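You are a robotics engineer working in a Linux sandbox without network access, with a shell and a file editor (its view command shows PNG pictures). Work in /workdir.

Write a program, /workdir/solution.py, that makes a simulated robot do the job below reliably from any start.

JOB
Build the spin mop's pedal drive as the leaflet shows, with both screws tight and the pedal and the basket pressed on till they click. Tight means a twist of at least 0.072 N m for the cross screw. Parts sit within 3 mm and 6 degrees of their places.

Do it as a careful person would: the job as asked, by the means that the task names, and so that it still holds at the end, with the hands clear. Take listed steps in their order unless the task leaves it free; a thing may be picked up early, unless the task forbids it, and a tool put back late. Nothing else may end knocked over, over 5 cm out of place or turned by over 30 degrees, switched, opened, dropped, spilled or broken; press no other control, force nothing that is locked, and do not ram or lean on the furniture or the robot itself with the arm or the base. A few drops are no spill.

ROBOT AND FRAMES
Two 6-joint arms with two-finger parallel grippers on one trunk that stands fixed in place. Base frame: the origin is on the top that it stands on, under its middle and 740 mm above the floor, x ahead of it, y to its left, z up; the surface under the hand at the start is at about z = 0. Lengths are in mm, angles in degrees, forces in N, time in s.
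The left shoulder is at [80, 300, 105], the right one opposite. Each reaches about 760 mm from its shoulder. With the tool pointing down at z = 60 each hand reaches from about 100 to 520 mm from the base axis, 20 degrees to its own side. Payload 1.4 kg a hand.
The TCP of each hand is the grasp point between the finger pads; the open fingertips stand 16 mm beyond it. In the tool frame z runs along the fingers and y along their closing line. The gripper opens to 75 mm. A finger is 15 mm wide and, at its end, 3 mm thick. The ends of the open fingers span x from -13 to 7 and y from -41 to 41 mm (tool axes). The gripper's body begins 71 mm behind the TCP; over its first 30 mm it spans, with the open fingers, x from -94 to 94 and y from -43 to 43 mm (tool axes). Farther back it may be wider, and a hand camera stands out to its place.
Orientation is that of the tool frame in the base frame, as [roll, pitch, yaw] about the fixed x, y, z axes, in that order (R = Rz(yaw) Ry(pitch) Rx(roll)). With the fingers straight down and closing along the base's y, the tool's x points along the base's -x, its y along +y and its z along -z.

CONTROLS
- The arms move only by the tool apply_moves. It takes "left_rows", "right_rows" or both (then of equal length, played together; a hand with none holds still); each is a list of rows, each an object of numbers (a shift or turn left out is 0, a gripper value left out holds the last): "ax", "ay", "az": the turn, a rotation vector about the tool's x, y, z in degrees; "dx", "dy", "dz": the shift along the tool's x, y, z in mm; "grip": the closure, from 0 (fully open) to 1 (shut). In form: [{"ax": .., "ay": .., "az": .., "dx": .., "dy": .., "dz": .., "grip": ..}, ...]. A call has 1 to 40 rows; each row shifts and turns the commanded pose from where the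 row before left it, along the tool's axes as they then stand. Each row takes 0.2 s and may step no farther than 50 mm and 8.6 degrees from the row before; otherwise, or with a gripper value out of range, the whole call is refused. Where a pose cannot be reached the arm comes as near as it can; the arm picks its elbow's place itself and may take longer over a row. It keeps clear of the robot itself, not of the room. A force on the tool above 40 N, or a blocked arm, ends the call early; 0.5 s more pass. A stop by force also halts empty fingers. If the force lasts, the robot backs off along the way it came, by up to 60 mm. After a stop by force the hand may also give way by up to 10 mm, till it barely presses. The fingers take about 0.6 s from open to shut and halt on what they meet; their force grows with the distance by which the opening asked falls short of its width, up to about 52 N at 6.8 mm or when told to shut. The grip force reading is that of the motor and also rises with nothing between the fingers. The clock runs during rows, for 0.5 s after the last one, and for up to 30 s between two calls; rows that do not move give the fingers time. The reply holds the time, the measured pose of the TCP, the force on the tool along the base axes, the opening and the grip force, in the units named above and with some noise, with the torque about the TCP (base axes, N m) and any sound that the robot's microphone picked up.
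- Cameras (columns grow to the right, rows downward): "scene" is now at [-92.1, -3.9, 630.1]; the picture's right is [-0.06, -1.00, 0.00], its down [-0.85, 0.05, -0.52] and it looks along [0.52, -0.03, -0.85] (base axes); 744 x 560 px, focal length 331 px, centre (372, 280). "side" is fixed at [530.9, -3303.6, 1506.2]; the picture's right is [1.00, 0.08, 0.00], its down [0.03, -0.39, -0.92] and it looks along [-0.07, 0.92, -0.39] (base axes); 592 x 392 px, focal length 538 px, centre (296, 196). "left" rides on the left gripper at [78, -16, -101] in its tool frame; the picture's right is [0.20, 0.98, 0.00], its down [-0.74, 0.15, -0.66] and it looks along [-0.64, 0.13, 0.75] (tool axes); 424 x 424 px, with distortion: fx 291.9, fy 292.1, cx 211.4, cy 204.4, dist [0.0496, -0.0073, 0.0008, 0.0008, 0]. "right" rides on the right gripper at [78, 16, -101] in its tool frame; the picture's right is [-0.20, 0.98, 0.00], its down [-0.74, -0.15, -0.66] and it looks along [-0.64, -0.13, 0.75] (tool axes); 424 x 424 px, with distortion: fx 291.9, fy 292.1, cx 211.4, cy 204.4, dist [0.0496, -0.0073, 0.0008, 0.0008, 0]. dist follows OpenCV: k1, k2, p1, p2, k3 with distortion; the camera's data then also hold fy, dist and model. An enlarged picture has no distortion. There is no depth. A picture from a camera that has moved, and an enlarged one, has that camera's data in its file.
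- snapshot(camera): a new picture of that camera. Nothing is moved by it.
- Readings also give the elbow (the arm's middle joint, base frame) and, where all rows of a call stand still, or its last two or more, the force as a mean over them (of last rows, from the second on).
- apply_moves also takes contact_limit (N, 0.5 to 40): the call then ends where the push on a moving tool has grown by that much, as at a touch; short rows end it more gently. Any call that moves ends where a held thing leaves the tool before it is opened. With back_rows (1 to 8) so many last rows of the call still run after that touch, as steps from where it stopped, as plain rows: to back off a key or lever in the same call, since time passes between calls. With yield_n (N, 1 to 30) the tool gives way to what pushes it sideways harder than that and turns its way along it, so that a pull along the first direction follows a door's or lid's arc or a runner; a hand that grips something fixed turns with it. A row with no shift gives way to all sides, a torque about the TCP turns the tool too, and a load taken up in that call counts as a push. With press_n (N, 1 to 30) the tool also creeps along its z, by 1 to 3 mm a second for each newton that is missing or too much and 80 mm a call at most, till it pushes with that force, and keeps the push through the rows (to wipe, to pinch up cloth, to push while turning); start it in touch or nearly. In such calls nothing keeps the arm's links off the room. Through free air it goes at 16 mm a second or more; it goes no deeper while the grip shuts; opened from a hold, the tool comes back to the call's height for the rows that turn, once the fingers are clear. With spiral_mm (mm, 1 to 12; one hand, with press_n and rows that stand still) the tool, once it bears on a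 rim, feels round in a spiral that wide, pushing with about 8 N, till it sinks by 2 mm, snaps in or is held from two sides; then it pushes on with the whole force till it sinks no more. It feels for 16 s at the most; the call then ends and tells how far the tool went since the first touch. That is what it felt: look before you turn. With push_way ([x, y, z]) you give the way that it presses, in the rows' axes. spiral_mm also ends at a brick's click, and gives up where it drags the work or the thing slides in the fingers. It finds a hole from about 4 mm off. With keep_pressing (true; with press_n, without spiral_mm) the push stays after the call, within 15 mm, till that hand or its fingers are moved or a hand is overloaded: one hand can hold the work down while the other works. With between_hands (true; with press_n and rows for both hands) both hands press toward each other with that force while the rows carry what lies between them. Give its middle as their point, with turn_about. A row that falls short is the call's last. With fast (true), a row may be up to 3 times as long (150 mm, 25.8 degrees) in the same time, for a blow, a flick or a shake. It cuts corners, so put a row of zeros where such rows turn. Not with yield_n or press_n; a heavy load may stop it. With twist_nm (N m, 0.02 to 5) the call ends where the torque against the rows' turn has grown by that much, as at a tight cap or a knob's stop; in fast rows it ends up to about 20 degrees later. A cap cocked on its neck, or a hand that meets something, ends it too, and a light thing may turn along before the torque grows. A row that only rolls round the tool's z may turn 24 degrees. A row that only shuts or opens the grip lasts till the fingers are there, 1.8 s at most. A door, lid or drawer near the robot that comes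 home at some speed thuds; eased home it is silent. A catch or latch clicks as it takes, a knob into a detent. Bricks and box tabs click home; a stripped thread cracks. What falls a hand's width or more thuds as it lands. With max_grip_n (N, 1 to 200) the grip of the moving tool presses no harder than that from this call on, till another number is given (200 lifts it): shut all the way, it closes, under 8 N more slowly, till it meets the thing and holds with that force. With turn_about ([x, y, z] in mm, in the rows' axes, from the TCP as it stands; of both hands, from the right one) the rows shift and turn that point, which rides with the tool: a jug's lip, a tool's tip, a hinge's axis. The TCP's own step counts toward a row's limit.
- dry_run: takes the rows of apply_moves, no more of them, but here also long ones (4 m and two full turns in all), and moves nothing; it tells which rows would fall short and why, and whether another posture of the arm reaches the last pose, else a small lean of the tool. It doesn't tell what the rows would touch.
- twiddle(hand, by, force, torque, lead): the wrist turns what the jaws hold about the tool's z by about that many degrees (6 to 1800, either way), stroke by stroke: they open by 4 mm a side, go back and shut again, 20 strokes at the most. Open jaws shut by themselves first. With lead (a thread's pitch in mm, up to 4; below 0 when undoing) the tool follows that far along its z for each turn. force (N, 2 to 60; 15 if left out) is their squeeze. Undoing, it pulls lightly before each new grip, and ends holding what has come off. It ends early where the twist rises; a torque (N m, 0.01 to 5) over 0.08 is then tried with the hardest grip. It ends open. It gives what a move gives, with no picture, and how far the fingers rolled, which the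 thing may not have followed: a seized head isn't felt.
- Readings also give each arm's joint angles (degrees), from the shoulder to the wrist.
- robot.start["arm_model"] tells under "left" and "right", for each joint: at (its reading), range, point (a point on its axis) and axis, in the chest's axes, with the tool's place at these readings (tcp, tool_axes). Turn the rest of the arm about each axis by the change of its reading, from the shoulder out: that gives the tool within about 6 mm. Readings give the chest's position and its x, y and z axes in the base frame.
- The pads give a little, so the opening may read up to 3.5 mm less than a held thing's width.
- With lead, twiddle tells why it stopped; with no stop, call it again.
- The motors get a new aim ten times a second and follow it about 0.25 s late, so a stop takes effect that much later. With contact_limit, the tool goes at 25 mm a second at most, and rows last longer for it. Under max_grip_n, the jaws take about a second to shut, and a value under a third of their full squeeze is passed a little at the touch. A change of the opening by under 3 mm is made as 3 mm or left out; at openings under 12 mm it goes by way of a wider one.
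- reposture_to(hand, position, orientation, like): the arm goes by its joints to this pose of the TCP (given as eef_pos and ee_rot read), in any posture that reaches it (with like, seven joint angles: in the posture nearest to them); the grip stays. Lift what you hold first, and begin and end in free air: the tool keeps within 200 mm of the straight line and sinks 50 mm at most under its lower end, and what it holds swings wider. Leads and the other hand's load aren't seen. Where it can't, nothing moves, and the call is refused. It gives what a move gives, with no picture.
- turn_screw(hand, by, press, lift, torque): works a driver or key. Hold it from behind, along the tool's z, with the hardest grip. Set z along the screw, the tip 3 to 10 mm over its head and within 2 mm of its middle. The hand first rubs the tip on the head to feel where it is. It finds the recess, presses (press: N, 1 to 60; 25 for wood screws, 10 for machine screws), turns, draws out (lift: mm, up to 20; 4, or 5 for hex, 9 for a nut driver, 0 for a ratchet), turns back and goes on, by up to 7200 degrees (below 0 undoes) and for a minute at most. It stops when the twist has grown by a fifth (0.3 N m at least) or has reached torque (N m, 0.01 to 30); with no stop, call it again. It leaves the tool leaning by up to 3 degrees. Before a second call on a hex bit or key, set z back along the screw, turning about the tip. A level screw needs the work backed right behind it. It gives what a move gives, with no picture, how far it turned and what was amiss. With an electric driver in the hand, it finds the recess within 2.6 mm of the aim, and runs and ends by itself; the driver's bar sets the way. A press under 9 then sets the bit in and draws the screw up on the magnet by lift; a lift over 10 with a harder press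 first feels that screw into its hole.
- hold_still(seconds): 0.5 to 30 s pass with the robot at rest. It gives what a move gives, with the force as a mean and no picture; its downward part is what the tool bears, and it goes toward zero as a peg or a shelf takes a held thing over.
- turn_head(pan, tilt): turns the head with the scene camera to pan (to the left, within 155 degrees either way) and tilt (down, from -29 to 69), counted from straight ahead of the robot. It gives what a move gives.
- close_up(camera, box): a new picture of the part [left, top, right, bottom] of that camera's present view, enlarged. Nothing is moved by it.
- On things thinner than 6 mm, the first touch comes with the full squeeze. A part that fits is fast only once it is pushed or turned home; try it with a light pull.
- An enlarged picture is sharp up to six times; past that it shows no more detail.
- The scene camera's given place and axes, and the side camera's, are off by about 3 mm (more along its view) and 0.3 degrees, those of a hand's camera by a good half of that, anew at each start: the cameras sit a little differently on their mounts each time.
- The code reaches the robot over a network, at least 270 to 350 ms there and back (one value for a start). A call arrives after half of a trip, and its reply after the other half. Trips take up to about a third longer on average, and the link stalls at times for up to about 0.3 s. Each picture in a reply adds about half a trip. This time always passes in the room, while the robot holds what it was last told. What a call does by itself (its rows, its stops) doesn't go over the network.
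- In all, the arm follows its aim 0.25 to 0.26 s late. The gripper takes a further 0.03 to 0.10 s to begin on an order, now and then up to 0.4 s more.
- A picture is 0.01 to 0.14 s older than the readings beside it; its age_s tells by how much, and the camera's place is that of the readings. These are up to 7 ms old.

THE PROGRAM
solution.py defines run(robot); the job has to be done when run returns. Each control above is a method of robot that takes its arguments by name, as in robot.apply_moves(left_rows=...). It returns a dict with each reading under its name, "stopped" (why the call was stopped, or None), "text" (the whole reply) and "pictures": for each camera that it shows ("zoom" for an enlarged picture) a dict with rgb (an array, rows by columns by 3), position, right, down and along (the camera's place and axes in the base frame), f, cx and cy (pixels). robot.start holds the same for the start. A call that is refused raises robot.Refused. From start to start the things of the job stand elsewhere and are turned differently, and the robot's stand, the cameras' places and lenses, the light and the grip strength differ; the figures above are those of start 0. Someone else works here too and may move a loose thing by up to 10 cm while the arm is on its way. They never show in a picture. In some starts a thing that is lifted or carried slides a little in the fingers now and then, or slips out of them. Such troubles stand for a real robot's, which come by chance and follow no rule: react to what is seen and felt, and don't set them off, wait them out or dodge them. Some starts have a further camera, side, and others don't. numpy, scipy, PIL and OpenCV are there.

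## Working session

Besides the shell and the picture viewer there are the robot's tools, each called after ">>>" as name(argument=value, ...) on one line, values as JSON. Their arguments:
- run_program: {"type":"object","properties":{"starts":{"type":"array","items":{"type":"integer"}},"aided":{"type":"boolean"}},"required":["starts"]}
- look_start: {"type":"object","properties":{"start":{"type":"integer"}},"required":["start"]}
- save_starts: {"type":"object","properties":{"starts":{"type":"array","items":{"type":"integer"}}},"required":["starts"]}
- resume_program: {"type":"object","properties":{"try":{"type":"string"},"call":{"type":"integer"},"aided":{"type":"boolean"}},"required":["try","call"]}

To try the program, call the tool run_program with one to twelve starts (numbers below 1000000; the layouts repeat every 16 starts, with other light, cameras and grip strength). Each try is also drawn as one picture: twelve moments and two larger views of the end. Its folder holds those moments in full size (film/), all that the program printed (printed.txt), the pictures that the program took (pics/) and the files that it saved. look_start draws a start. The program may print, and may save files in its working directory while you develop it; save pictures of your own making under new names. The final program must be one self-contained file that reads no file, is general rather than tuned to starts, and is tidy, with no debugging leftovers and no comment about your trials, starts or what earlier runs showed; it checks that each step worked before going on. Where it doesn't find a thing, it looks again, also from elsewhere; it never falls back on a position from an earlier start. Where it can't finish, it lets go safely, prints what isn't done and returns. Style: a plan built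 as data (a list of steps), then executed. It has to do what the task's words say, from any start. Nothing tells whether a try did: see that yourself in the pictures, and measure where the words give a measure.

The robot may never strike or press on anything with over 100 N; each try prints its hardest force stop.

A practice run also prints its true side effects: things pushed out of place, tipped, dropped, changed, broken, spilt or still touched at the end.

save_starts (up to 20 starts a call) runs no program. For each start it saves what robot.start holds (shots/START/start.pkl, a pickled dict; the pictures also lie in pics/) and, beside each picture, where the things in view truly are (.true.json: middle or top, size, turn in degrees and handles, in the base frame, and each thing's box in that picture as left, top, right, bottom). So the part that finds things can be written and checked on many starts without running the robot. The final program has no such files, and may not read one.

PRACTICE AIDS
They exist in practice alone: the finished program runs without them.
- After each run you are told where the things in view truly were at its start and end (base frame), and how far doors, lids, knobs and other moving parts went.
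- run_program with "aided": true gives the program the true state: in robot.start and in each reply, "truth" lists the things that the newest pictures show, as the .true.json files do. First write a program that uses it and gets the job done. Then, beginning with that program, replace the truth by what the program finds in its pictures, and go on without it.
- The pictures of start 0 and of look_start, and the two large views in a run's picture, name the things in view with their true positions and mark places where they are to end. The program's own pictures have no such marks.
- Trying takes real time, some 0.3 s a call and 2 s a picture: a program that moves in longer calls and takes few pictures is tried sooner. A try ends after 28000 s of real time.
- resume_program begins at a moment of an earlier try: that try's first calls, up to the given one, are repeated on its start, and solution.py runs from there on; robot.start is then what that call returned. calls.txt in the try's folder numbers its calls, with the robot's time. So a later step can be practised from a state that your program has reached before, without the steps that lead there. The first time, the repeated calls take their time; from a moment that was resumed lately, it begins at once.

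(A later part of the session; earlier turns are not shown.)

```bash
cd /workdir && wc -l src/*.py && cat src/i_bench.py
```

```text
   114 src/a_base.py
    61 src/b_kin.py
   139 src/c_shape.py
   220 src/d_parts.py
   301 src/e_see.py
    95 src/f_body.py
   103 src/g_model.py
   257 src/h_arm.py
   340 src/i_bench.py
   178 src/j_move.py
   123 src/k_hand.py
   183 src/l_hand.py
   341 src/m_job.py
   246 src/n_screw.py
    86 src/o_work.py
    32 src/y_plan.py
    11 src/z_run.py
  2830 total
# ---------------------------------------------------------------- knowing where things are

@dataclass(eq=False)
class Thing:
    """'place' is its pose on the table, or in its parent (a thing or a hand) while it rides on that; None while it is not known.
    'home' is where it was first picked up, and 'tried' lists the holds that were tried on it since it was last laid down.
    'met' tells whether it was ever seen, 'wound' how far it has been screwed in, and 'fast' whether it was heard or felt to go home."""
    name: str
    kind: Kind
    place: np.ndarray = None
    parent: object = None
    spot: int = None
    home: np.ndarray = None
    met: bool = False
    wound: float = 0.0
    fast: bool = False
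    tried: list = field(default_factory=list)

    @property
    def root(self):
        """The thing that bears it, or it itself."""
        return self.parent.root if isinstance(self.parent, Thing) else self

    @property
    def pose(self):
        return self.place if self.parent is None else self.parent.pose @ self.place

    @property
    def middle(self):
        return carry(self.pose, self.kind.shape.centre)

    @property
    def askew(self):
        """Whether it has toppled, or leans or lies on something by mishap."""
        off = to_twist(inv(self.kind.resting(self.pose)) @ self.pose)
        return not self.parent and (norm(off[3:]) > radians(6) or norm(off[:3]) > 9)

    def turned(self, axis, most, step=2.0):
        """Its pose, and those turned about an axis through its middle by up to 'most' degrees either way."""
        angles = radians(np.arange(0, most + 0.1, step))
        turns = pose(Rotation.from_rotvec(np.outer(np.r_[angles, -angles[1:]], axis)).as_matrix())
        return pose(at=self.middle) @ turns @ pose(at=-self.middle) @ self.pose

    def put(self, place, parent=None):
        self.place, self.parent, self.spot = place, parent, None


def peaks(image, most, floor):
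    """The rows and columns of an image's highest local maxima."""
    found = np.argwhere((image == cv2.dilate(image, np.ones((9, 9), np.uint8))) & (image > floor))
    return found[np.argsort(-image[tuple(found.T)])][:most]


def paint(mask, view, points):
    """Fills the outline that the points have in the view."""
    ahead = carry(inv(view.pose), points)
    ahead = ahead[ahead[:, 2] > 10]
    if len(ahead) > 2:
        cv2.fillConvexPoly(mask, cv2.convexHull(view.pixel(ahead).clip(-2e4, 2e4).round().astype(np.int32)), 1)


class Bench:
    """The robot's arms and cameras, and what they have found out about the things on the table."""
    GOOD = 0.6

    def __init__(self, robot):
        self.robot, self.model, self.clutter = robot, Calibration(robot.start), Clutter()
        self.arms = {hand: Arm(robot, hand, self.model) for hand in SIDES}
        self.lenses = {name: View(robot.start["pictures"][name], np.eye(4)) for name in ("scene", *SIDES)}
        table = kinds()
        self.things = {name: Thing(name, table[name.rstrip(" 12")]) for name in (
            "leaflet", "housing", "cover", "basket", "white gear", "yellow gear", "spindle", "bar", "pedal", "screwdriver",
            "block", "rest", "spring", "screw 1", "screw 2")}
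        self.things["spring"].put(shift(z=SPRING_ON_REST), self.things["rest"])

    def known(self, *but):
        return [thing for thing in self.things.values() if thing.place is not None and thing.root.place is not None and thing not in but]

    def other(self, arm):
        return next(other for other in self.arms.values() if other is not arm)

    def obstacles(self, arm, *but, planned=True):
        """What is in the way of an arm, with the other arm where it is planned to be or where it now is."""
        other = self.other(arm)
        frames = self.model.frames(other.hand, other.q[None] if not planned else FOLDED[None] if other.station is None else other.station)
        centres, radii = arm_balls(frames)
        balls = gripper_balls(other.hand, other.width)[-21:]
        centres = np.concatenate([centres, carry(frames[-1], np.r_[balls[:, :3], [[-8, 0, -10], [-30, 0, -45]]])], 1)
        placed = [(thing.kind.blocks, thing.pose) for thing in self.known(arm.load, *but)] + [(KEEP_OUT, np.eye(4))]
        return Obstacles(placed, (np.concatenate(centres), np.tile(np.r_[radii, balls[:, 3], 45, 55], len(centres))), self.clutter)

    # ------------------------------------------------------------ taking pictures

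    def camera(self, name):
        arm = self.arms.get(name)
        return self.model.camera(name, arm.q, arm.slack) if arm else self.model.camera(name)

    def viewed(self, name, picture):
        where = self.camera(name)
        clouds = [cloud for hand, arm in self.arms.items() if hand != name for cloud in arm_outlines(arm.frames, hand, arm.width)]
        clouds += [solid.corners for solid in MAST]
        return View(picture, where, self.lenses[name].white, [carry(inv(where), cloud) for cloud in clouds], name)

    def zoomed(self, name, corner, size):
        box = np.r_[corner, corner + size].round(2).tolist()
        return self.robot.close_up(camera=name, box=box)["pictures"]["zoom"]

    def picture(self, name, centre=None, radius=None):
        """A view of a ball around this centre, as near as the camera has it, or all that the camera sees."""
        lens = self.lenses[name]
        size, middle = lens.size.astype(float), lens.size / 2
        if centre is not None:
            lens.pose = self.camera(name)
            middle, reach = lens.ball(centre, radius)
            size *= np.clip(2 * reach / size.min(), 1 / 6, 1)
        return self.viewed(name, self.zoomed(name, np.clip(middle - size / 2, 0, lens.size - size), size))

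    def overview(self):
        """The scene camera's whole view, at twice the size."""
        half = self.lenses["scene"].size / 2
        tiles = [[self.zoomed("scene", half * [i, j], half) for i in (0, 1)] for j in (0, 1)]
        return self.viewed("scene", dict(tiles[0][0], rgb=np.vstack([np.hstack([t["rgb"] for t in row]) for row in tiles])))

    def hiding(self, view, thing, at):
        """The shapes that may stand between the camera and a thing near this point."""
        eye, others = view.pose[:3, 3], []
        way = unit(at - eye)
        for other in self.known(thing):
            along = (other.middle - eye) @ way
            aside = norm(other.middle - eye - along * way)
            if aside < other.kind.shape.radius + thing.kind.shape.radius and along < norm(at - eye) + 100:
                others.append((other.kind.shape, other.pose))
        arm = self.arms.get(view.camera)
        return others + ([(fingers(arm.width), arm.pose)] if arm else [])

    # ------------------------------------------------------------ looking at things whose place is roughly known

    def fitted(self, view, thing, starts, reach, spread):
        held = isinstance(thing.parent, Arm)
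        others = self.hiding(view, thing, carry(starts[0], thing.kind.shape.centre))
        axes = thing.parent.pose[:3, :3] if thing.parent else np.eye(3)
        return locate(view, thing.kind.shape, starts, reach, spread, others, axes, level=not held)

    def best_twin(self, thing, found):
        """The best of the fits that are whole teeth apart."""
        kind, others = thing.kind, self.hiding(found.view, thing, carry(found.pose, thing.kind.shape.centre))
        twins = [fit(found.view, kind.shape, found.pose @ spin(k * kind.period / kind.twins), doubt(0.3, 0.5), 0, others)
                 for k in range(1, kind.twins)]
        return max([found] + twins, key=lambda f: f.edges)

    def note(self, thing, found):
        """Takes in a fit of a thing that rests on the table."""
        frame = levelled(found.pose @ inv(thing.kind.lie))
        if thing.spot is None or np.abs(to_twist(inv(self.model.spot(thing.spot)) @ frame) * [1, 1, 0, 0, 0, 50]).max() > self.error(found.view.camera):
            thing.spot = self.model.new_spot(frame, 20)
        covariance = found.covariance(thing.kind.shape)
        arm = self.arms.get(found.view.camera)
        q, slack = (arm.q, arm.slack) if arm else (np.zeros(6), np.zeros(6))
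        thing.place = self.model.add(Sighting(found.view.camera, q, slack, found.local, covariance, thing.spot, thing.kind.lie))
        thing.met, found.view.pose = True, self.camera(found.view.camera)
        for other in self.known(thing):
            if other.spot is not None:
                other.place = self.model.spot(other.spot) @ other.kind.lie

    def error(self, camera):
        """How far off, in mm, a thing may seem to this camera, by how well it is calibrated."""
        postures = len({tuple(s.q.round(1)) for s in self.model.sightings if s.camera == camera})
        return 5 if camera == "scene" else (45, 22, 14, 10, 7)[min(postures, 4)]

    def is_level(self, thing, found):
        """Whether a fit has the thing lying on the table, for all that the camera can tell."""
        off, error = to_twist(inv(thing.kind.resting(found.pose)) @ found.pose), self.error(found.view.camera)
        return off @ np.linalg.solve(found.covariance(thing.kind.shape) + np.diag(doubt(error / 3, error / 6) ** 2), off) < 30

    def sight(self, camera, thing, reach=8, view=None):
        """Looks at a thing where it should rest on the table. Tells whether it is there."""
        view = view or self.picture(camera, thing.middle, thing.kind.shape.radius + reach + 4)
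        if thing.askew:
            return self.sight_askew(view, thing, thing.turned(thing.pose[:3, 2], 8, 4), reach, self.GOOD)
        spread = doubt(max(2, reach / 3), [0.12 * reach + 0.5] * 2 + [3])
        fits = [self.fitted(view, thing, thing.turned(UP, 0.25 * reach), reach, spread)]
        if fits[0].merit < 0.8:
            fits += [self.fitted(view, thing, [fits[0].pose], 2, spread), self.fitted(view, thing, thing.turned(UP, 12, 3), reach + 10, spread)]
        best = max(fits, key=lambda f: f.merit)
        if best.merit > self.GOOD and not self.is_level(thing, best):
            fits += [self.fitted(view, thing, [thing.kind.resting(best.pose), thing.pose], reach, doubt([4, 4, 0.3], [0.1, 0.1, 3]))]
        found = max(fits, key=lambda f: (f.merit + 0.04 * (f is fits[0])) * self.is_level(thing, f))
        moved = norm(carry(found.pose, thing.kind.shape.centre) - thing.middle) > reach + 4
        there = found.merit > max(self.GOOD, moved * thing.kind.least) and self.is_level(thing, found)
        if there and found.share > 0.2:
            self.note(thing, found)
        fallen = thing.home is not None and best.merit > 0.8
        return there or fallen and self.sight_askew(view, thing, [best.pose], 2, 0.8)

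    def sight_askew(self, view, thing, starts, reach, least):
        """Looks at a thing that may lie anyhow. Tells whether it is there."""
        found = self.fitted(view, thing, starts, reach, doubt(10, 8))
        found = self.fitted(view, thing, found.pose @ spin(radians([0, -5, 5, -10, 10])), 2, doubt(3, 4))
        if found.merit > least and found.share > 0.3:
            thing.put(self.best_twin(thing, found).pose)
        return found.merit > least and found.share > 0.3

    def sight_rider(self, view, thing, starts, reach, spread):
        """Looks at a thing that is held or lies on another one, and takes over its pose there. Tells whether it is there."""
        found = self.fitted(view, thing, starts, reach, spread)
        if found.merit > self.GOOD:
            shape, start = thing.kind.shape, min(starts, key=lambda T: norm(to_twist(inv(T) @ found.pose) * [1, 1, 1, 50, 50, 50]))
            prior = np.linalg.inv(stiffness_of(shape, start, spread, thing.parent.pose[:3, :3]))
            step = prior @ np.linalg.solve(prior + found.covariance(shape), to_twist(inv(start) @ found.pose))
            thing.place = inv(thing.parent.pose) @ start @ from_twist(step)
        return found.merit > self.GOOD

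    def find_mount(self, arm):
        """Finds where the hand's camera sits, from how it sees the fingers."""
        view = self.picture(arm.hand, arm.pose[:3, 3], arm.width / 2 + 22)
        found = locate(view, fingers(arm.width), [arm.pose], 6, doubt(3, 0.1), level=False)
        if found.outline > 0.3:
            eye = inv(found.local)[:3, 3]
            self.model.add_mount(arm.hand, eye + FINGERS_SEEM_NEARER * unit(eye))

    # ------------------------------------------------------------ searching

    def silhouettes(self, view, *but):
        mask = np.zeros(view.raw.shape[:2], np.uint8)
        for thing in self.known(*but):
            for block in thing.kind.blocks[:1 if thing.name == "leaflet" else None]:
                paint(mask, view, carry(thing.pose, block.corners))
        return cv2.dilate(mask, np.ones((2 * int(view.f / 130) + 1,) * 2, np.uint8))

    def find_leaflet(self, view):
        """Finds the leaflet by its three rows of four teal drawings, and then by its outline. Tells whether it was found."""
        lines = norm(np.dstack(slopes(blurred(view.rgb[..., 1], 1.0))), axis=2) > 0.04 * view.rgb[..., 1] + view.grain
        drawn = np.minimum(*(blurred(mask.astype(np.float32), view.f / 70) for mask in (view.tinted("teal") > 0.25, lines)))
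        inside = [(x, 0, z) for x in (-150, -50, 50, 150) for z in (48, 135, 210)]
        outside = [(x, 0, z) for x in (-150, -50, 50, 150) for z in (0, 275)] + [(x, 0, z) for x in (-225, 225) for z in (48, 135, 210)]
        x, y = (grid.ravel() for grid in np.mgrid[200:900:16, -700:700:16])
        yaws = np.arctan2(y, x) + np.arange(-1.6, 1.6, 0.1)[:, None] - pi / 2

        def scored(yaw):
            column, row = view.project(carry(flat(x, y, yaw) @ CARD, inside + outside)).clip(0, view.size - 1).astype(int).T
            return np.sqrt(drawn[row[:12], column[:12]]).mean(0) - drawn[row[12:], column[12:]].mean(0)

        leaflet, scores = self.things["leaflet"], np.array([scored(yaw) for yaw in yaws])
        for _ in range(20):
            i, j = np.unravel_index(np.argmax(scores), scores.shape)
            starts = flat(x[j], y[j], yaws[i, j] + radians([0, -3, 3, -6, 6]))
            found = self.fitted(view, leaflet, starts, 15, doubt([9, 9, 1], [0.3, 0.3, 3]))
            if found.merit > 0.55 and found.share > 0.4:
                leaflet.put(levelled(found.pose))
                return True
            scores[(np.hypot(x - x[j], y - y[j]) < 40) & (np.abs(yaws - yaws[i, j]) < 0.25)] = -1
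        return False

    def table_top(self, view, grid, pixels):
        """Which points of a level grid the view shows on the table: within the hull of the grey ground before the wall."""
        seen = view.shows(pixels) & (cv2.transform(grid, inv(self.things["leaflet"].pose)[1:2]) < 100)
        grey = cv2.erode((seen & (sample(view.strange, pixels) == 0)).astype(np.uint8), np.ones((5, 5)))
        _, labels, stats, _ = cv2.connectedComponentsWithStats(grey)
        hull, areas = np.zeros_like(grey), stats[:, cv2.CC_STAT_AREA] * (np.arange(len(stats)) > 0)
        if areas.any():
            cv2.fillConvexPoly(hull, cv2.convexHull(cv2.findNonZero((areas > 0.2 * areas.max())[labels].astype(np.uint8))), 1)
        return seen & (hull > 0)

    def candidates(self, view, thing, *beneath):
        """Places where the view shows a patch of about the thing's colour and size, on the table or on the things 'beneath'."""
        shape = thing.kind.shape
        cell = max(1.5, shape.radius / 12)
        grid = np.stack(np.broadcast_arrays(*np.ogrid[-120:900:cell, -800:800:cell], carry(thing.kind.lie, shape.centre)[2]), -1, dtype=np.float32)
        pixels = view.pixel(cv2.transform(grid, inv(view.pose)[:3])).astype(np.float32)
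        usable = self.table_top(view, grid, pixels) & (sample(self.silhouettes(view, thing, *beneath), pixels) == 0)
        patch = sample(view.tinted(shape.colour) if shape.colour else view.speckle, pixels)
        if thing.name == "basket":
            patch = np.maximum(patch - 0.35, sample(view.speckle, pixels))
        width = shape.radius / cell
        crowd = blurred(patch if shape.colour else np.maximum(patch, sample(view.strange, pixels)), 1.1 * width)
        lumps = blurred(patch * usable, 0.4 * width) - (0.8 if shape.colour else 1.5) * crowd
        return [grid[i, j] for i, j in peaks(lumps * usable, 6, 0.03)]

    def stands_out(self, found, shape):
        """How much more the fitted outline of a metal thing is marked inside than the ground around it."""
        view, inside = found.view, np.zeros(found.view.raw.shape[:2], np.uint8)
        paint(inside, view, carry(found.pose, shape.corners))
        apart = cv2.distanceTransform(1 - inside, cv2.DIST_L2, 3) * found.local[2, 3] / view.f
        marks = norm(np.dstack(slopes(blurred(view.rgb, 1.0))), axis=2) / (view.rgb.mean(2) + 0.1) > 0.04 + 2 * view.grain
        return marks[inside > 0].mean() - 3 * (marks | (view.strange > 0))[(apart > 2.5) & (apart < 6)].mean()

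    def search(self, view, thing):
        """Looks for a thing all over the view, and at the likely places closely. Tells whether it was found."""
        kind, metal = thing.kind, thing.kind.shape.colour is None
        turns = spin(np.linspace(0, kind.period, int(kind.period / radians(15 if metal else 5)) + 1, endpoint=False))
        centre = carry(kind.lie, max(kind.shape.solids or [kind.shape], key=lambda bulk: bulk.radius).centre) * [1, 1, 0]
        for point in self.candidates(view, thing):
            rough = self.fitted(view.around(point, 1.9 * kind.shape.radius), thing, shift(*point[:2]) @ turns @ pose(at=-centre) @ kind.lie,
                                0.4 * kind.shape.radius, doubt([4, 4, 1], [0.4, 0.4, 4]))
            if rough.merit < (0.4 if metal else kind.least - 0.17):
                continue
            middle = carry(rough.pose, kind.shape.centre)
            near = self.picture(view.camera, middle, 1.3 * kind.shape.radius + 10)
            starts = shift(*middle) @ (turns if metal else turns[:1]) @ shift(*-middle) @ rough.pose
            thing.put(rough.pose)
            found = self.fitted(near, thing, starts, 4, doubt([3, 3, 1.5], [0.6, 0.6, 4]))
            if found.share > 0.4 and found.merit > kind.least and (not metal or found.merit + self.stands_out(found, kind.shape) > 1.25):
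                thing.put(found.pose)
                self.note(thing, self.best_twin(thing, found))
                return True
            thing.put(None)
        return False

    def search_askew(self, view, thing):
        """Looks for a coloured thing that has fallen on another one or has toppled."""
        kind, shape, period = thing.kind, thing.kind.shape, thing.kind.period / thing.kind.twins
        heading, lean, yaw = np.array([(heading, lean, yaw) for lean in radians(kind.leans) for heading in np.linspace(0, 2 * pi, 2 + int(lean / 0.06))[1:]
                                       for yaw in np.arange(0, period, min(period / 2, radians(12)))]).T
        poses = pose(turn(2, heading) @ turn(0, lean) @ turn(2, yaw - heading) @ kind.lie[:3, :3]) @ pose(at=-shape.centre)
        heights = 10 - carry(poses, shape.corners)[..., 2:].min(1)
        unlike = [other for other in self.known() if other.kind.shape.colour != shape.colour and other.name != "leaflet"]
        for point in self.candidates(view, thing, *unlike)[:3]:
            near = self.picture(view.camera, point, 1.5 * shape.radius + 15)
            if self.sight_askew(near, thing, pose(at=near.on_level(near.project(point), heights)) @ poses, 0.4 * shape.radius, kind.least):
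                return

    def has_gone(self, view, thing):
        """Whether the thing's place is in plain view, and it is not there."""
        shown = Edges(view, thing.kind.shape, thing.pose, self.hiding(view, thing, thing.middle)).share
        return view.is_near(thing.middle) and shown > 0.35 and not self.sight(view.camera, thing, 6)

    def survey(self, view):
        """Checks the loose things that the view should show, searches for the missing ones and maps the rest."""
        if self.things["leaflet"].place is None and not self.find_leaflet(view):
            return
        loose = [thing for thing in self.things.values() if not thing.parent and thing.name != "leaflet"]
        for thing in loose:
            if thing.place is not None and self.has_gone(view, thing):
                thing.put(None)
        for thing in loose:
            if thing.place is None and not self.search(view, thing) and thing.met and thing.kind.shape.colour:
                self.search_askew(view, thing)
        self.clutter.update(view, view.strange, self.silhouettes(view))
```

```bash
cd /workdir && cat src/d_parts.py
```

```text
# ---------------------------------------------------------------- the things of the job
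# Each has its origin in the middle of its underside, the spring in its very middle. The housing's tongue points along -y.

FLOOR, WALL_TOP, INNER_WALL, CHANNEL_X, AXLE_Y = 4.0, 12.0, 44.6, -49.85, 2.05
PINS = {"white gear": -31.13, "yellow gear": 16.86, "spindle": 59.9}
POSTS = [(-74.25, 34.1), (-74.25, -34.1)]
COVER_SEAT, COVER_TOP, PEG, SQUARE_PHASE = 12.9, 25.1, (-0.25, -42.0), radians(15)
PRESSED_AT = {"pedal": 16.0, "basket": 22.4}
SCREW_SHANK, SCREW_LENGTH, SCREW_LYING, SPRING_ON_REST = 14.0, 18.0, radians(80), 11.6
CARD = shift(y=-94) @ spin(radians(-27), 0)


def housing_shape():
    solids = [box(-86, 86, -47, 47, 0, FLOOR), box(-61.85, -37.9, -105.2, -47, 0, FLOOR)]
    solids += [box(*outline, FLOOR, WALL_TOP) for outline in (
        (-86, 86, 44.6, 47), (83.55, 86, -47, 44.6), (-86, -83.55, -47, 44.6), (-83.55, -59.35, -47, -44.6),
        (-40.35, 83.55, -47, -44.6))]
    solids += [box(*outline, FLOOR, 9) for outline in (
        (-61.85, -59.35, -105.2, 44.6), (-40.35, -37.9, -105.2, -20.4), (-59.35, -40.35, -105.2, -102.7),
        (-45.65, -43.05, 20.4, 44.6))]
    solids += [cone(x, y, 6, 6, FLOOR, 35.1) for x, y in POSTS]
    for x, top in zip(PINS.values(), (31.5, 31.5, 26.5)):
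        solids += [cone(x, AXLE_Y, 2.72, 2.72, FLOOR, top - 1.5), cone(x, AXLE_Y, 2.72, 1.5, top - 1.5, top)]
    return Shape(solids, "teal", 1.5, [edge for x, y in POSTS for edge in hole(x, y, 35.1, 2.5)])


def cover_shape():
    boss = PINS["spindle"], AXLE_Y
    solids = [box(-86, 86, -47, 47, 0, COVER_TOP), box(-25.65, 13.35, -5.5, 9.5, COVER_TOP, 35.2),
              cone(*boss, 14, 14, COVER_TOP, 37, 40)]
    return Shape(solids, "teal", 1.5, hole(*boss, 37, 7.1, 32) + [edge for x, y in POSTS for edge in hole(x, y, COVER_TOP, 2.87)])


def bar_shape():
    outline, peg = tooth(2.41, 8.1, (1.9, 1.95, 0.55)), shift(*PEG)
    solids = [box(-8.5, 2.41, -57, 57, 0, 9.55), box(2.41, 8.23, -57, -0.57, 0, 9.55),
              box(-3.95, 3.95, -3.95, 3.95, 9.55, 16.5, frame=peg), Solid(square(3.95), square(3.2), 16.5, 18.3, frame=peg)]
    return Shape(solids + [Solid(outline, outline, 0, 8.9, frame=shift(y=10.25 + 7.85 * k)) for k in range(6)], "black", 1.2)


def spring_shape(phase=0.0):
    t = np.linspace(-3.5, 3.5, 113)
    along = np.interp(t, [-3.5, -2.85, 2.85, 3.5], [-13.8, -13.13, 13.13, 13.8])
    return Shape([], None, 0.7, wire(np.c_[5.1 * sin(2 * pi * t + phase), along, 5.1 * cos(2 * pi * t + phase)], 0.75))


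def rest_shape():
    return Shape([box(-16, 16, -22, 22, 0, 5.5), box(6.45, 9.75, -20.2, 20.2, 5.5, 8.7), box(-9.75, -6.45, -20.2, 20.2, 5.5, 8.7)],
                 "wood", 1.0)


def yellow_shape():
    return Shape(gear(22, 0, 10) + gear(10, 10, 21.1) + [cone(0, 0, 8.1, 8.1, 21.1, 29, 32)], "yellow", 1.0, hole(0, 0, 29, 4.25))


def white_shape():
    return Shape(gear(28, 11.9, 20) + [cone(0, 0, 8.1, 8.1, 20, 29.1, 32)], "white", 1.0, hole(0, 0, 29.1, 4.25))


def spindle_shape():
    top = spin(SQUARE_PHASE)
    return Shape(gear(12, 0, 9.9) + [
        cone(0, 0, 6.39, 6.39, 9.9, 46, 32), cone(0, 0, 6.39, 4.6, 46, 47, 32), box(-4.19, 4.19, -4.19, 4.19, 47, 62.5, frame=top),
        Solid(square(4.19), square(2.8), 62.5, 63.9, frame=top)], "red", 1.0)


def pedal_shape():
    inner, outer = bevelled(23.6, 14.5, 0.9), bevelled(25, 15.9, 1.5)
    ribs = [box(-21, 21, y - 1.27, y + 1.27, 13.8, 16) for y in 6.04 * (np.arange(4) - 1.5)]
    return Shape([Solid(inner, outer, 9.2, 10.6), Solid(outer, outer, 10.6, 12.4), Solid(outer, inner, 12.4, 13.8)] + ribs, "blue", 1.0)


def basket_shape():
    slope = np.tan(pi / 40)
    low, high = (np.array([[r - 2.4, (2.4 - r) * slope], [r, -r * slope], [r, r * slope], [r - 2.4, (r - 2.4) * slope]]) for r in (46.4, 61.9))
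    wall = [Solid(low, high, 0, 62, edged=False, frame=spin(k * pi / 20)) for k in range(40)]
    rim = cone(0, 0, 46.4, 61.9, 0, 62, 60).edges + hole(0, 0, 62, 59.5, 60)
    return Shape(wall + [cone(0, 0, 46.4, 46.4, 0, 3, 40, edged=False), box(-7.7, 7.7, -7.7, 7.7, 3, 22.4)], "white", 2.0, rim)


def screw_shape():
    return Shape([cone(0, 0, 1.45, 2.45, 0, 0.8, 16), cone(0, 0, 2.45, 2.45, 0.8, SCREW_SHANK, 16),
                  cone(0, 0, 4.62, 4.62, SCREW_SHANK, 17, 20), cone(0, 0, 4.62, 3.73, 17, SCREW_LENGTH, 20)], None, 0.5,
                 hole(0, 0, SCREW_LENGTH, 2.96))


def block_shape():
    return Shape([box(-36, 36, -20, 20, 0, 3), box(-28, 28, -13, 13, 3, 11)], "wood", 1.2, hole(-15, 0, 11, 2.6) + hole(15, 0, 11, 2.6))


def bit_shape(length=35):
    solids, edges = lathe([(0, 0.7), (2.4, 2.7), (12, 3), (length, 3)], ring(0, 0, 1, 12))
    return Shape(solids, "black", 0.6, edges + hole(0, 0, 15.9, 3.05))


def driver_shape():
    profile = [(103.1, 9.1), (104.8, 11.4), (109.6, 13), (120, 11.8), (126.9, 12.3), (141.4, 15), (153.4, 15.9), (175, 16),
               (188, 15.9), (197, 15.3), (200.7, 12.7), (203.7, 6.7)]
    section = ring(0, 0, 1, 20) / norm(ring(0, 0, 1, 20), 2.7, axis=1, keepdims=True) * [0.96, 1]
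    (solids, edges), bit = lathe(profile, section, bands=(4, 8)), bit_shape(16)
    return Shape(solids + bit.solids, "handle", 1.5, edges + bit.lines, flaw=3.0)


def leaflet_shape():
    return Shape([box(-210, 210, 0, 1, 0, 297, frame=CARD)], None, 4.0)


def slab(x0, x1, y0, y1, top, bottom=0):
    return box(x0, x1, y0, y1, bottom, top, edged=False)


def post(r, top, x=0, y=0, bottom=0):
    return cone(x, y, 1.04 * r, 1.04 * r, bottom, top, 8, edged=False)


TIP, PAD_X = 16.0, 1.0
FINGERTIP = np.array([PAD_X, 0, TIP])
ANY_WAY, EITHER_WAY, ACROSS = tuple(range(0, 360, 15)), (0, 180), (90, 270)


@dataclass(eq=False)
class Grasp:
    """Where a thing is pinched, in its own frame; how far below that the fingertips may go; its width there; the turns
    of the closing line from its y, the tilts about that line and the leans about its y; the force; and the turns about
    its z through which it is to be swung at its goal. The angles are in degrees."""
    centre: tuple
    depth: float
    width: float
    yaws: tuple
    tilts: tuple = (0, 8, -8, 16, -16, 24, -24, 32, -32, -40, -47)
    leans: tuple = (0,)
    force: float = 30
    swings: tuple = (0,)

    @cached_property
    def poses(self):
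        """The tool's poses in the thing's frame."""
        lean, yaw, tilt = radians(list(product(self.leans, self.yaws, self.tilts))).T
        depth = (self.depth - 5 * np.abs(sin(tilt))) / cos(tilt)
        return pose(turn(1, lean) @ turn(2, yaw) @ turn(1, tilt) @ DOWN, self.centre) @ shift(-PAD_X, 0, depth - TIP)


class HeadGrasp(Grasp):
    """A lying screw, pinched by the very ends of the fingers. Its tilts are to the sides."""

    @cached_property
    def poses(self):
        lean, yaw, tilt = radians(list(product(self.leans, self.yaws, self.tilts))).T
        skew, slant = wrap(yaw, pi), np.clip((lean + SCREW_LYING) / 0.35, -1, 1)
        turned = turn(1, -SCREW_LYING) @ turn(2, skew) @ turn(0, tilt) @ turn(1, lean + SCREW_LYING) @ turn(2, yaw - skew) @ DOWN
        return pose(turned, self.centre) @ shift(slant * cos(yaw - skew) - 1.5, 0, 3.2 - 0.3 * np.abs(slant) - 6 * np.abs(tilt) - TIP)


@dataclass
class Kind:
    """A thing's shape, the turn after which it looks the same, the rough solids that the hands keep clear of,
    its grasps (all but the first only serve to move it about the table), how it lies on the table, into how many
    turns that look nearly alike its period falls, the merit that a fit must have for it to count as found, how
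    costly a hold may be before it is rather laid down on the way, and by how many degrees it may lean after a fall."""
    shape: Shape
    period: float
    blocks: list
    grasps: list = ()
    lie: np.ndarray = field(default_factory=lambda: np.eye(4))
    twins: int = 1
    least: float = 0.72
    patience: float = 9.0
    leans: tuple = (0, 18, 38)

    def resting(self, T):
        """The pose near T in which it lies on the table."""
        return levelled(T @ inv(self.lie)) @ self.lie

    @cached_property
    def hull(self):
        """Points all over the rough solids."""
        return np.concatenate([np.r_[s.corners, (s.corners + np.roll(s.corners, 1, 0)) / 2] for s in self.blocks])

    @cached_property
    def footprint(self):
        """Points all over the ground that it takes as it lies."""
        corners = carry(self.lie, self.hull)
        grid = np.mgrid[-120:121:12.0, -120:121:12.0, 0:1].reshape(3, -1).T
        under = carry(inv(self.lie), grid)
        below = np.any([solid.hides(under, np.tile(self.lie[2, :3], (len(under), 1))) for solid in self.blocks], axis=0)
        return np.r_[under[below], self.hull[cv2.convexHull(corners[:, :2].astype(np.float32), returnPoints=False)[:, 0]]]


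def kinds():
    housing, cover, rest, block = housing_shape(), cover_shape(), rest_shape(), block_shape()
    handle = Grasp((0, 0, 163), 11.5, 32.2, EITHER_WAY, leans=(-85.6,), force=200)
    head = HeadGrasp((0, 0, 15.5), 0, 9.2, EITHER_WAY, (0,), (-38, -42, -46, -54, -63, -72, -80), force=45)
    askew = replace(head, yaws=(0, 25, -25, 50, -50, 180, 205, 155, 230, 130), tilts=(0, 12, -12), leans=tuple(range(-120, -39, 10)))
    return {
        "housing": Kind(housing, 2 * pi, housing.solids[:11] + [post(6, 35.1, *at) for at in POSTS]
                        + [post(2.7, 31.5, x, AXLE_Y) for x in PINS.values()],
                        [Grasp((PINS["yellow gear"], AXLE_Y, 21), 7, 5.4, ANY_WAY, force=52)]),
        "cover": Kind(cover, 2 * pi, cover.solids[:2] + [post(14, 37, PINS["spindle"], AXLE_Y)],
                      [Grasp((-4, 2, 30.5), 4.2, 15, EITHER_WAY, force=40), Grasp((PINS["spindle"], AXLE_Y, 32), 5.7, 28, ANY_WAY, force=52)]),
        "basket": Kind(basket_shape(), pi / 2, [cone(0, 0, 50, 65, 0, 62, 8, edged=False)],
                       [Grasp((0, 0, 18), 6, 15.4, EITHER_WAY + ACROSS, (-8, -14, -20, -26), force=52)]),
        "white gear": Kind(white_shape(), pi / 14, [post(37.4, 20), post(8.1, 29)], [Grasp((0, 0, 25), 3.8, 16.2, ANY_WAY)]),
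        "yellow gear": Kind(yellow_shape(), pi, [post(29.9, 10), post(14.9, 21.1), post(8.1, 29)],
                            [Grasp((0, 0, 25.5), 3.4, 16.2, ANY_WAY)], twins=11),
        "spindle": Kind(spindle_shape(), pi / 2, [post(17.3, 10), post(6.4, 64)], [Grasp((0, 0, 39), 8, 12.8, ANY_WAY)],
                        twins=3, leans=(0, 25, 80, 103)),
        "bar": Kind(bar_shape(), 2 * pi, [slab(-8.5, 8.2, -57, 57, 9.6), post(5, 18.3, *PEG)], [Grasp((-0.13, -15, 7), 2.7, 16.7, ACROSS)]),
        "pedal": Kind(pedal_shape(), pi, [slab(-25, 25, -16, 16, 16)],
                      [Grasp((0, 0, 11.5), 7.5, 31.8, EITHER_WAY, force=52), Grasp((0, 0, 11.5), 7.5, 50, ACROSS)]),
        "rest": Kind(rest, pi, rest.solids),
        "block": Kind(block, pi, block.solids),
        "screwdriver": Kind(driver_shape(), 2 * pi, [slab(-15, 15, -17, 17, 205, 102), slab(-3, 3, -5, 5, 102)],
                            [replace(handle, yaws=(0,), swings=(52, 26, 0, -26, -52)), handle], shift(-102, 0, 3) @ spin(radians(85.6), 1), leans=()),
        "spring": Kind(spring_shape(), pi, [slab(-6, 6, -14.5, 14.5, 6, -6)],
                       [Grasp((0, 0, 0), 2.6, 11.7, ACROSS, force=15), Grasp((0, 0, 1.5), 3.5, 29, EITHER_WAY, force=8)],
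                       shift(z=5.85), patience=40),
        "screw": Kind(screw_shape(), 2 * pi, [post(4.6, SCREW_LENGTH)], [head, askew], shift(z=3.6) @ spin(SCREW_LYING, 1) @ shift(z=-9)),
        "leaflet": Kind(leaflet_shape(), 2 * pi, [Solid(rect(-215, 215, -99, 97), rect(-215, 215, 38, 97), 0, 270, edged=False),
                                                  slab(-2000, 2000, 105, 500, 2000)]),
    }
```

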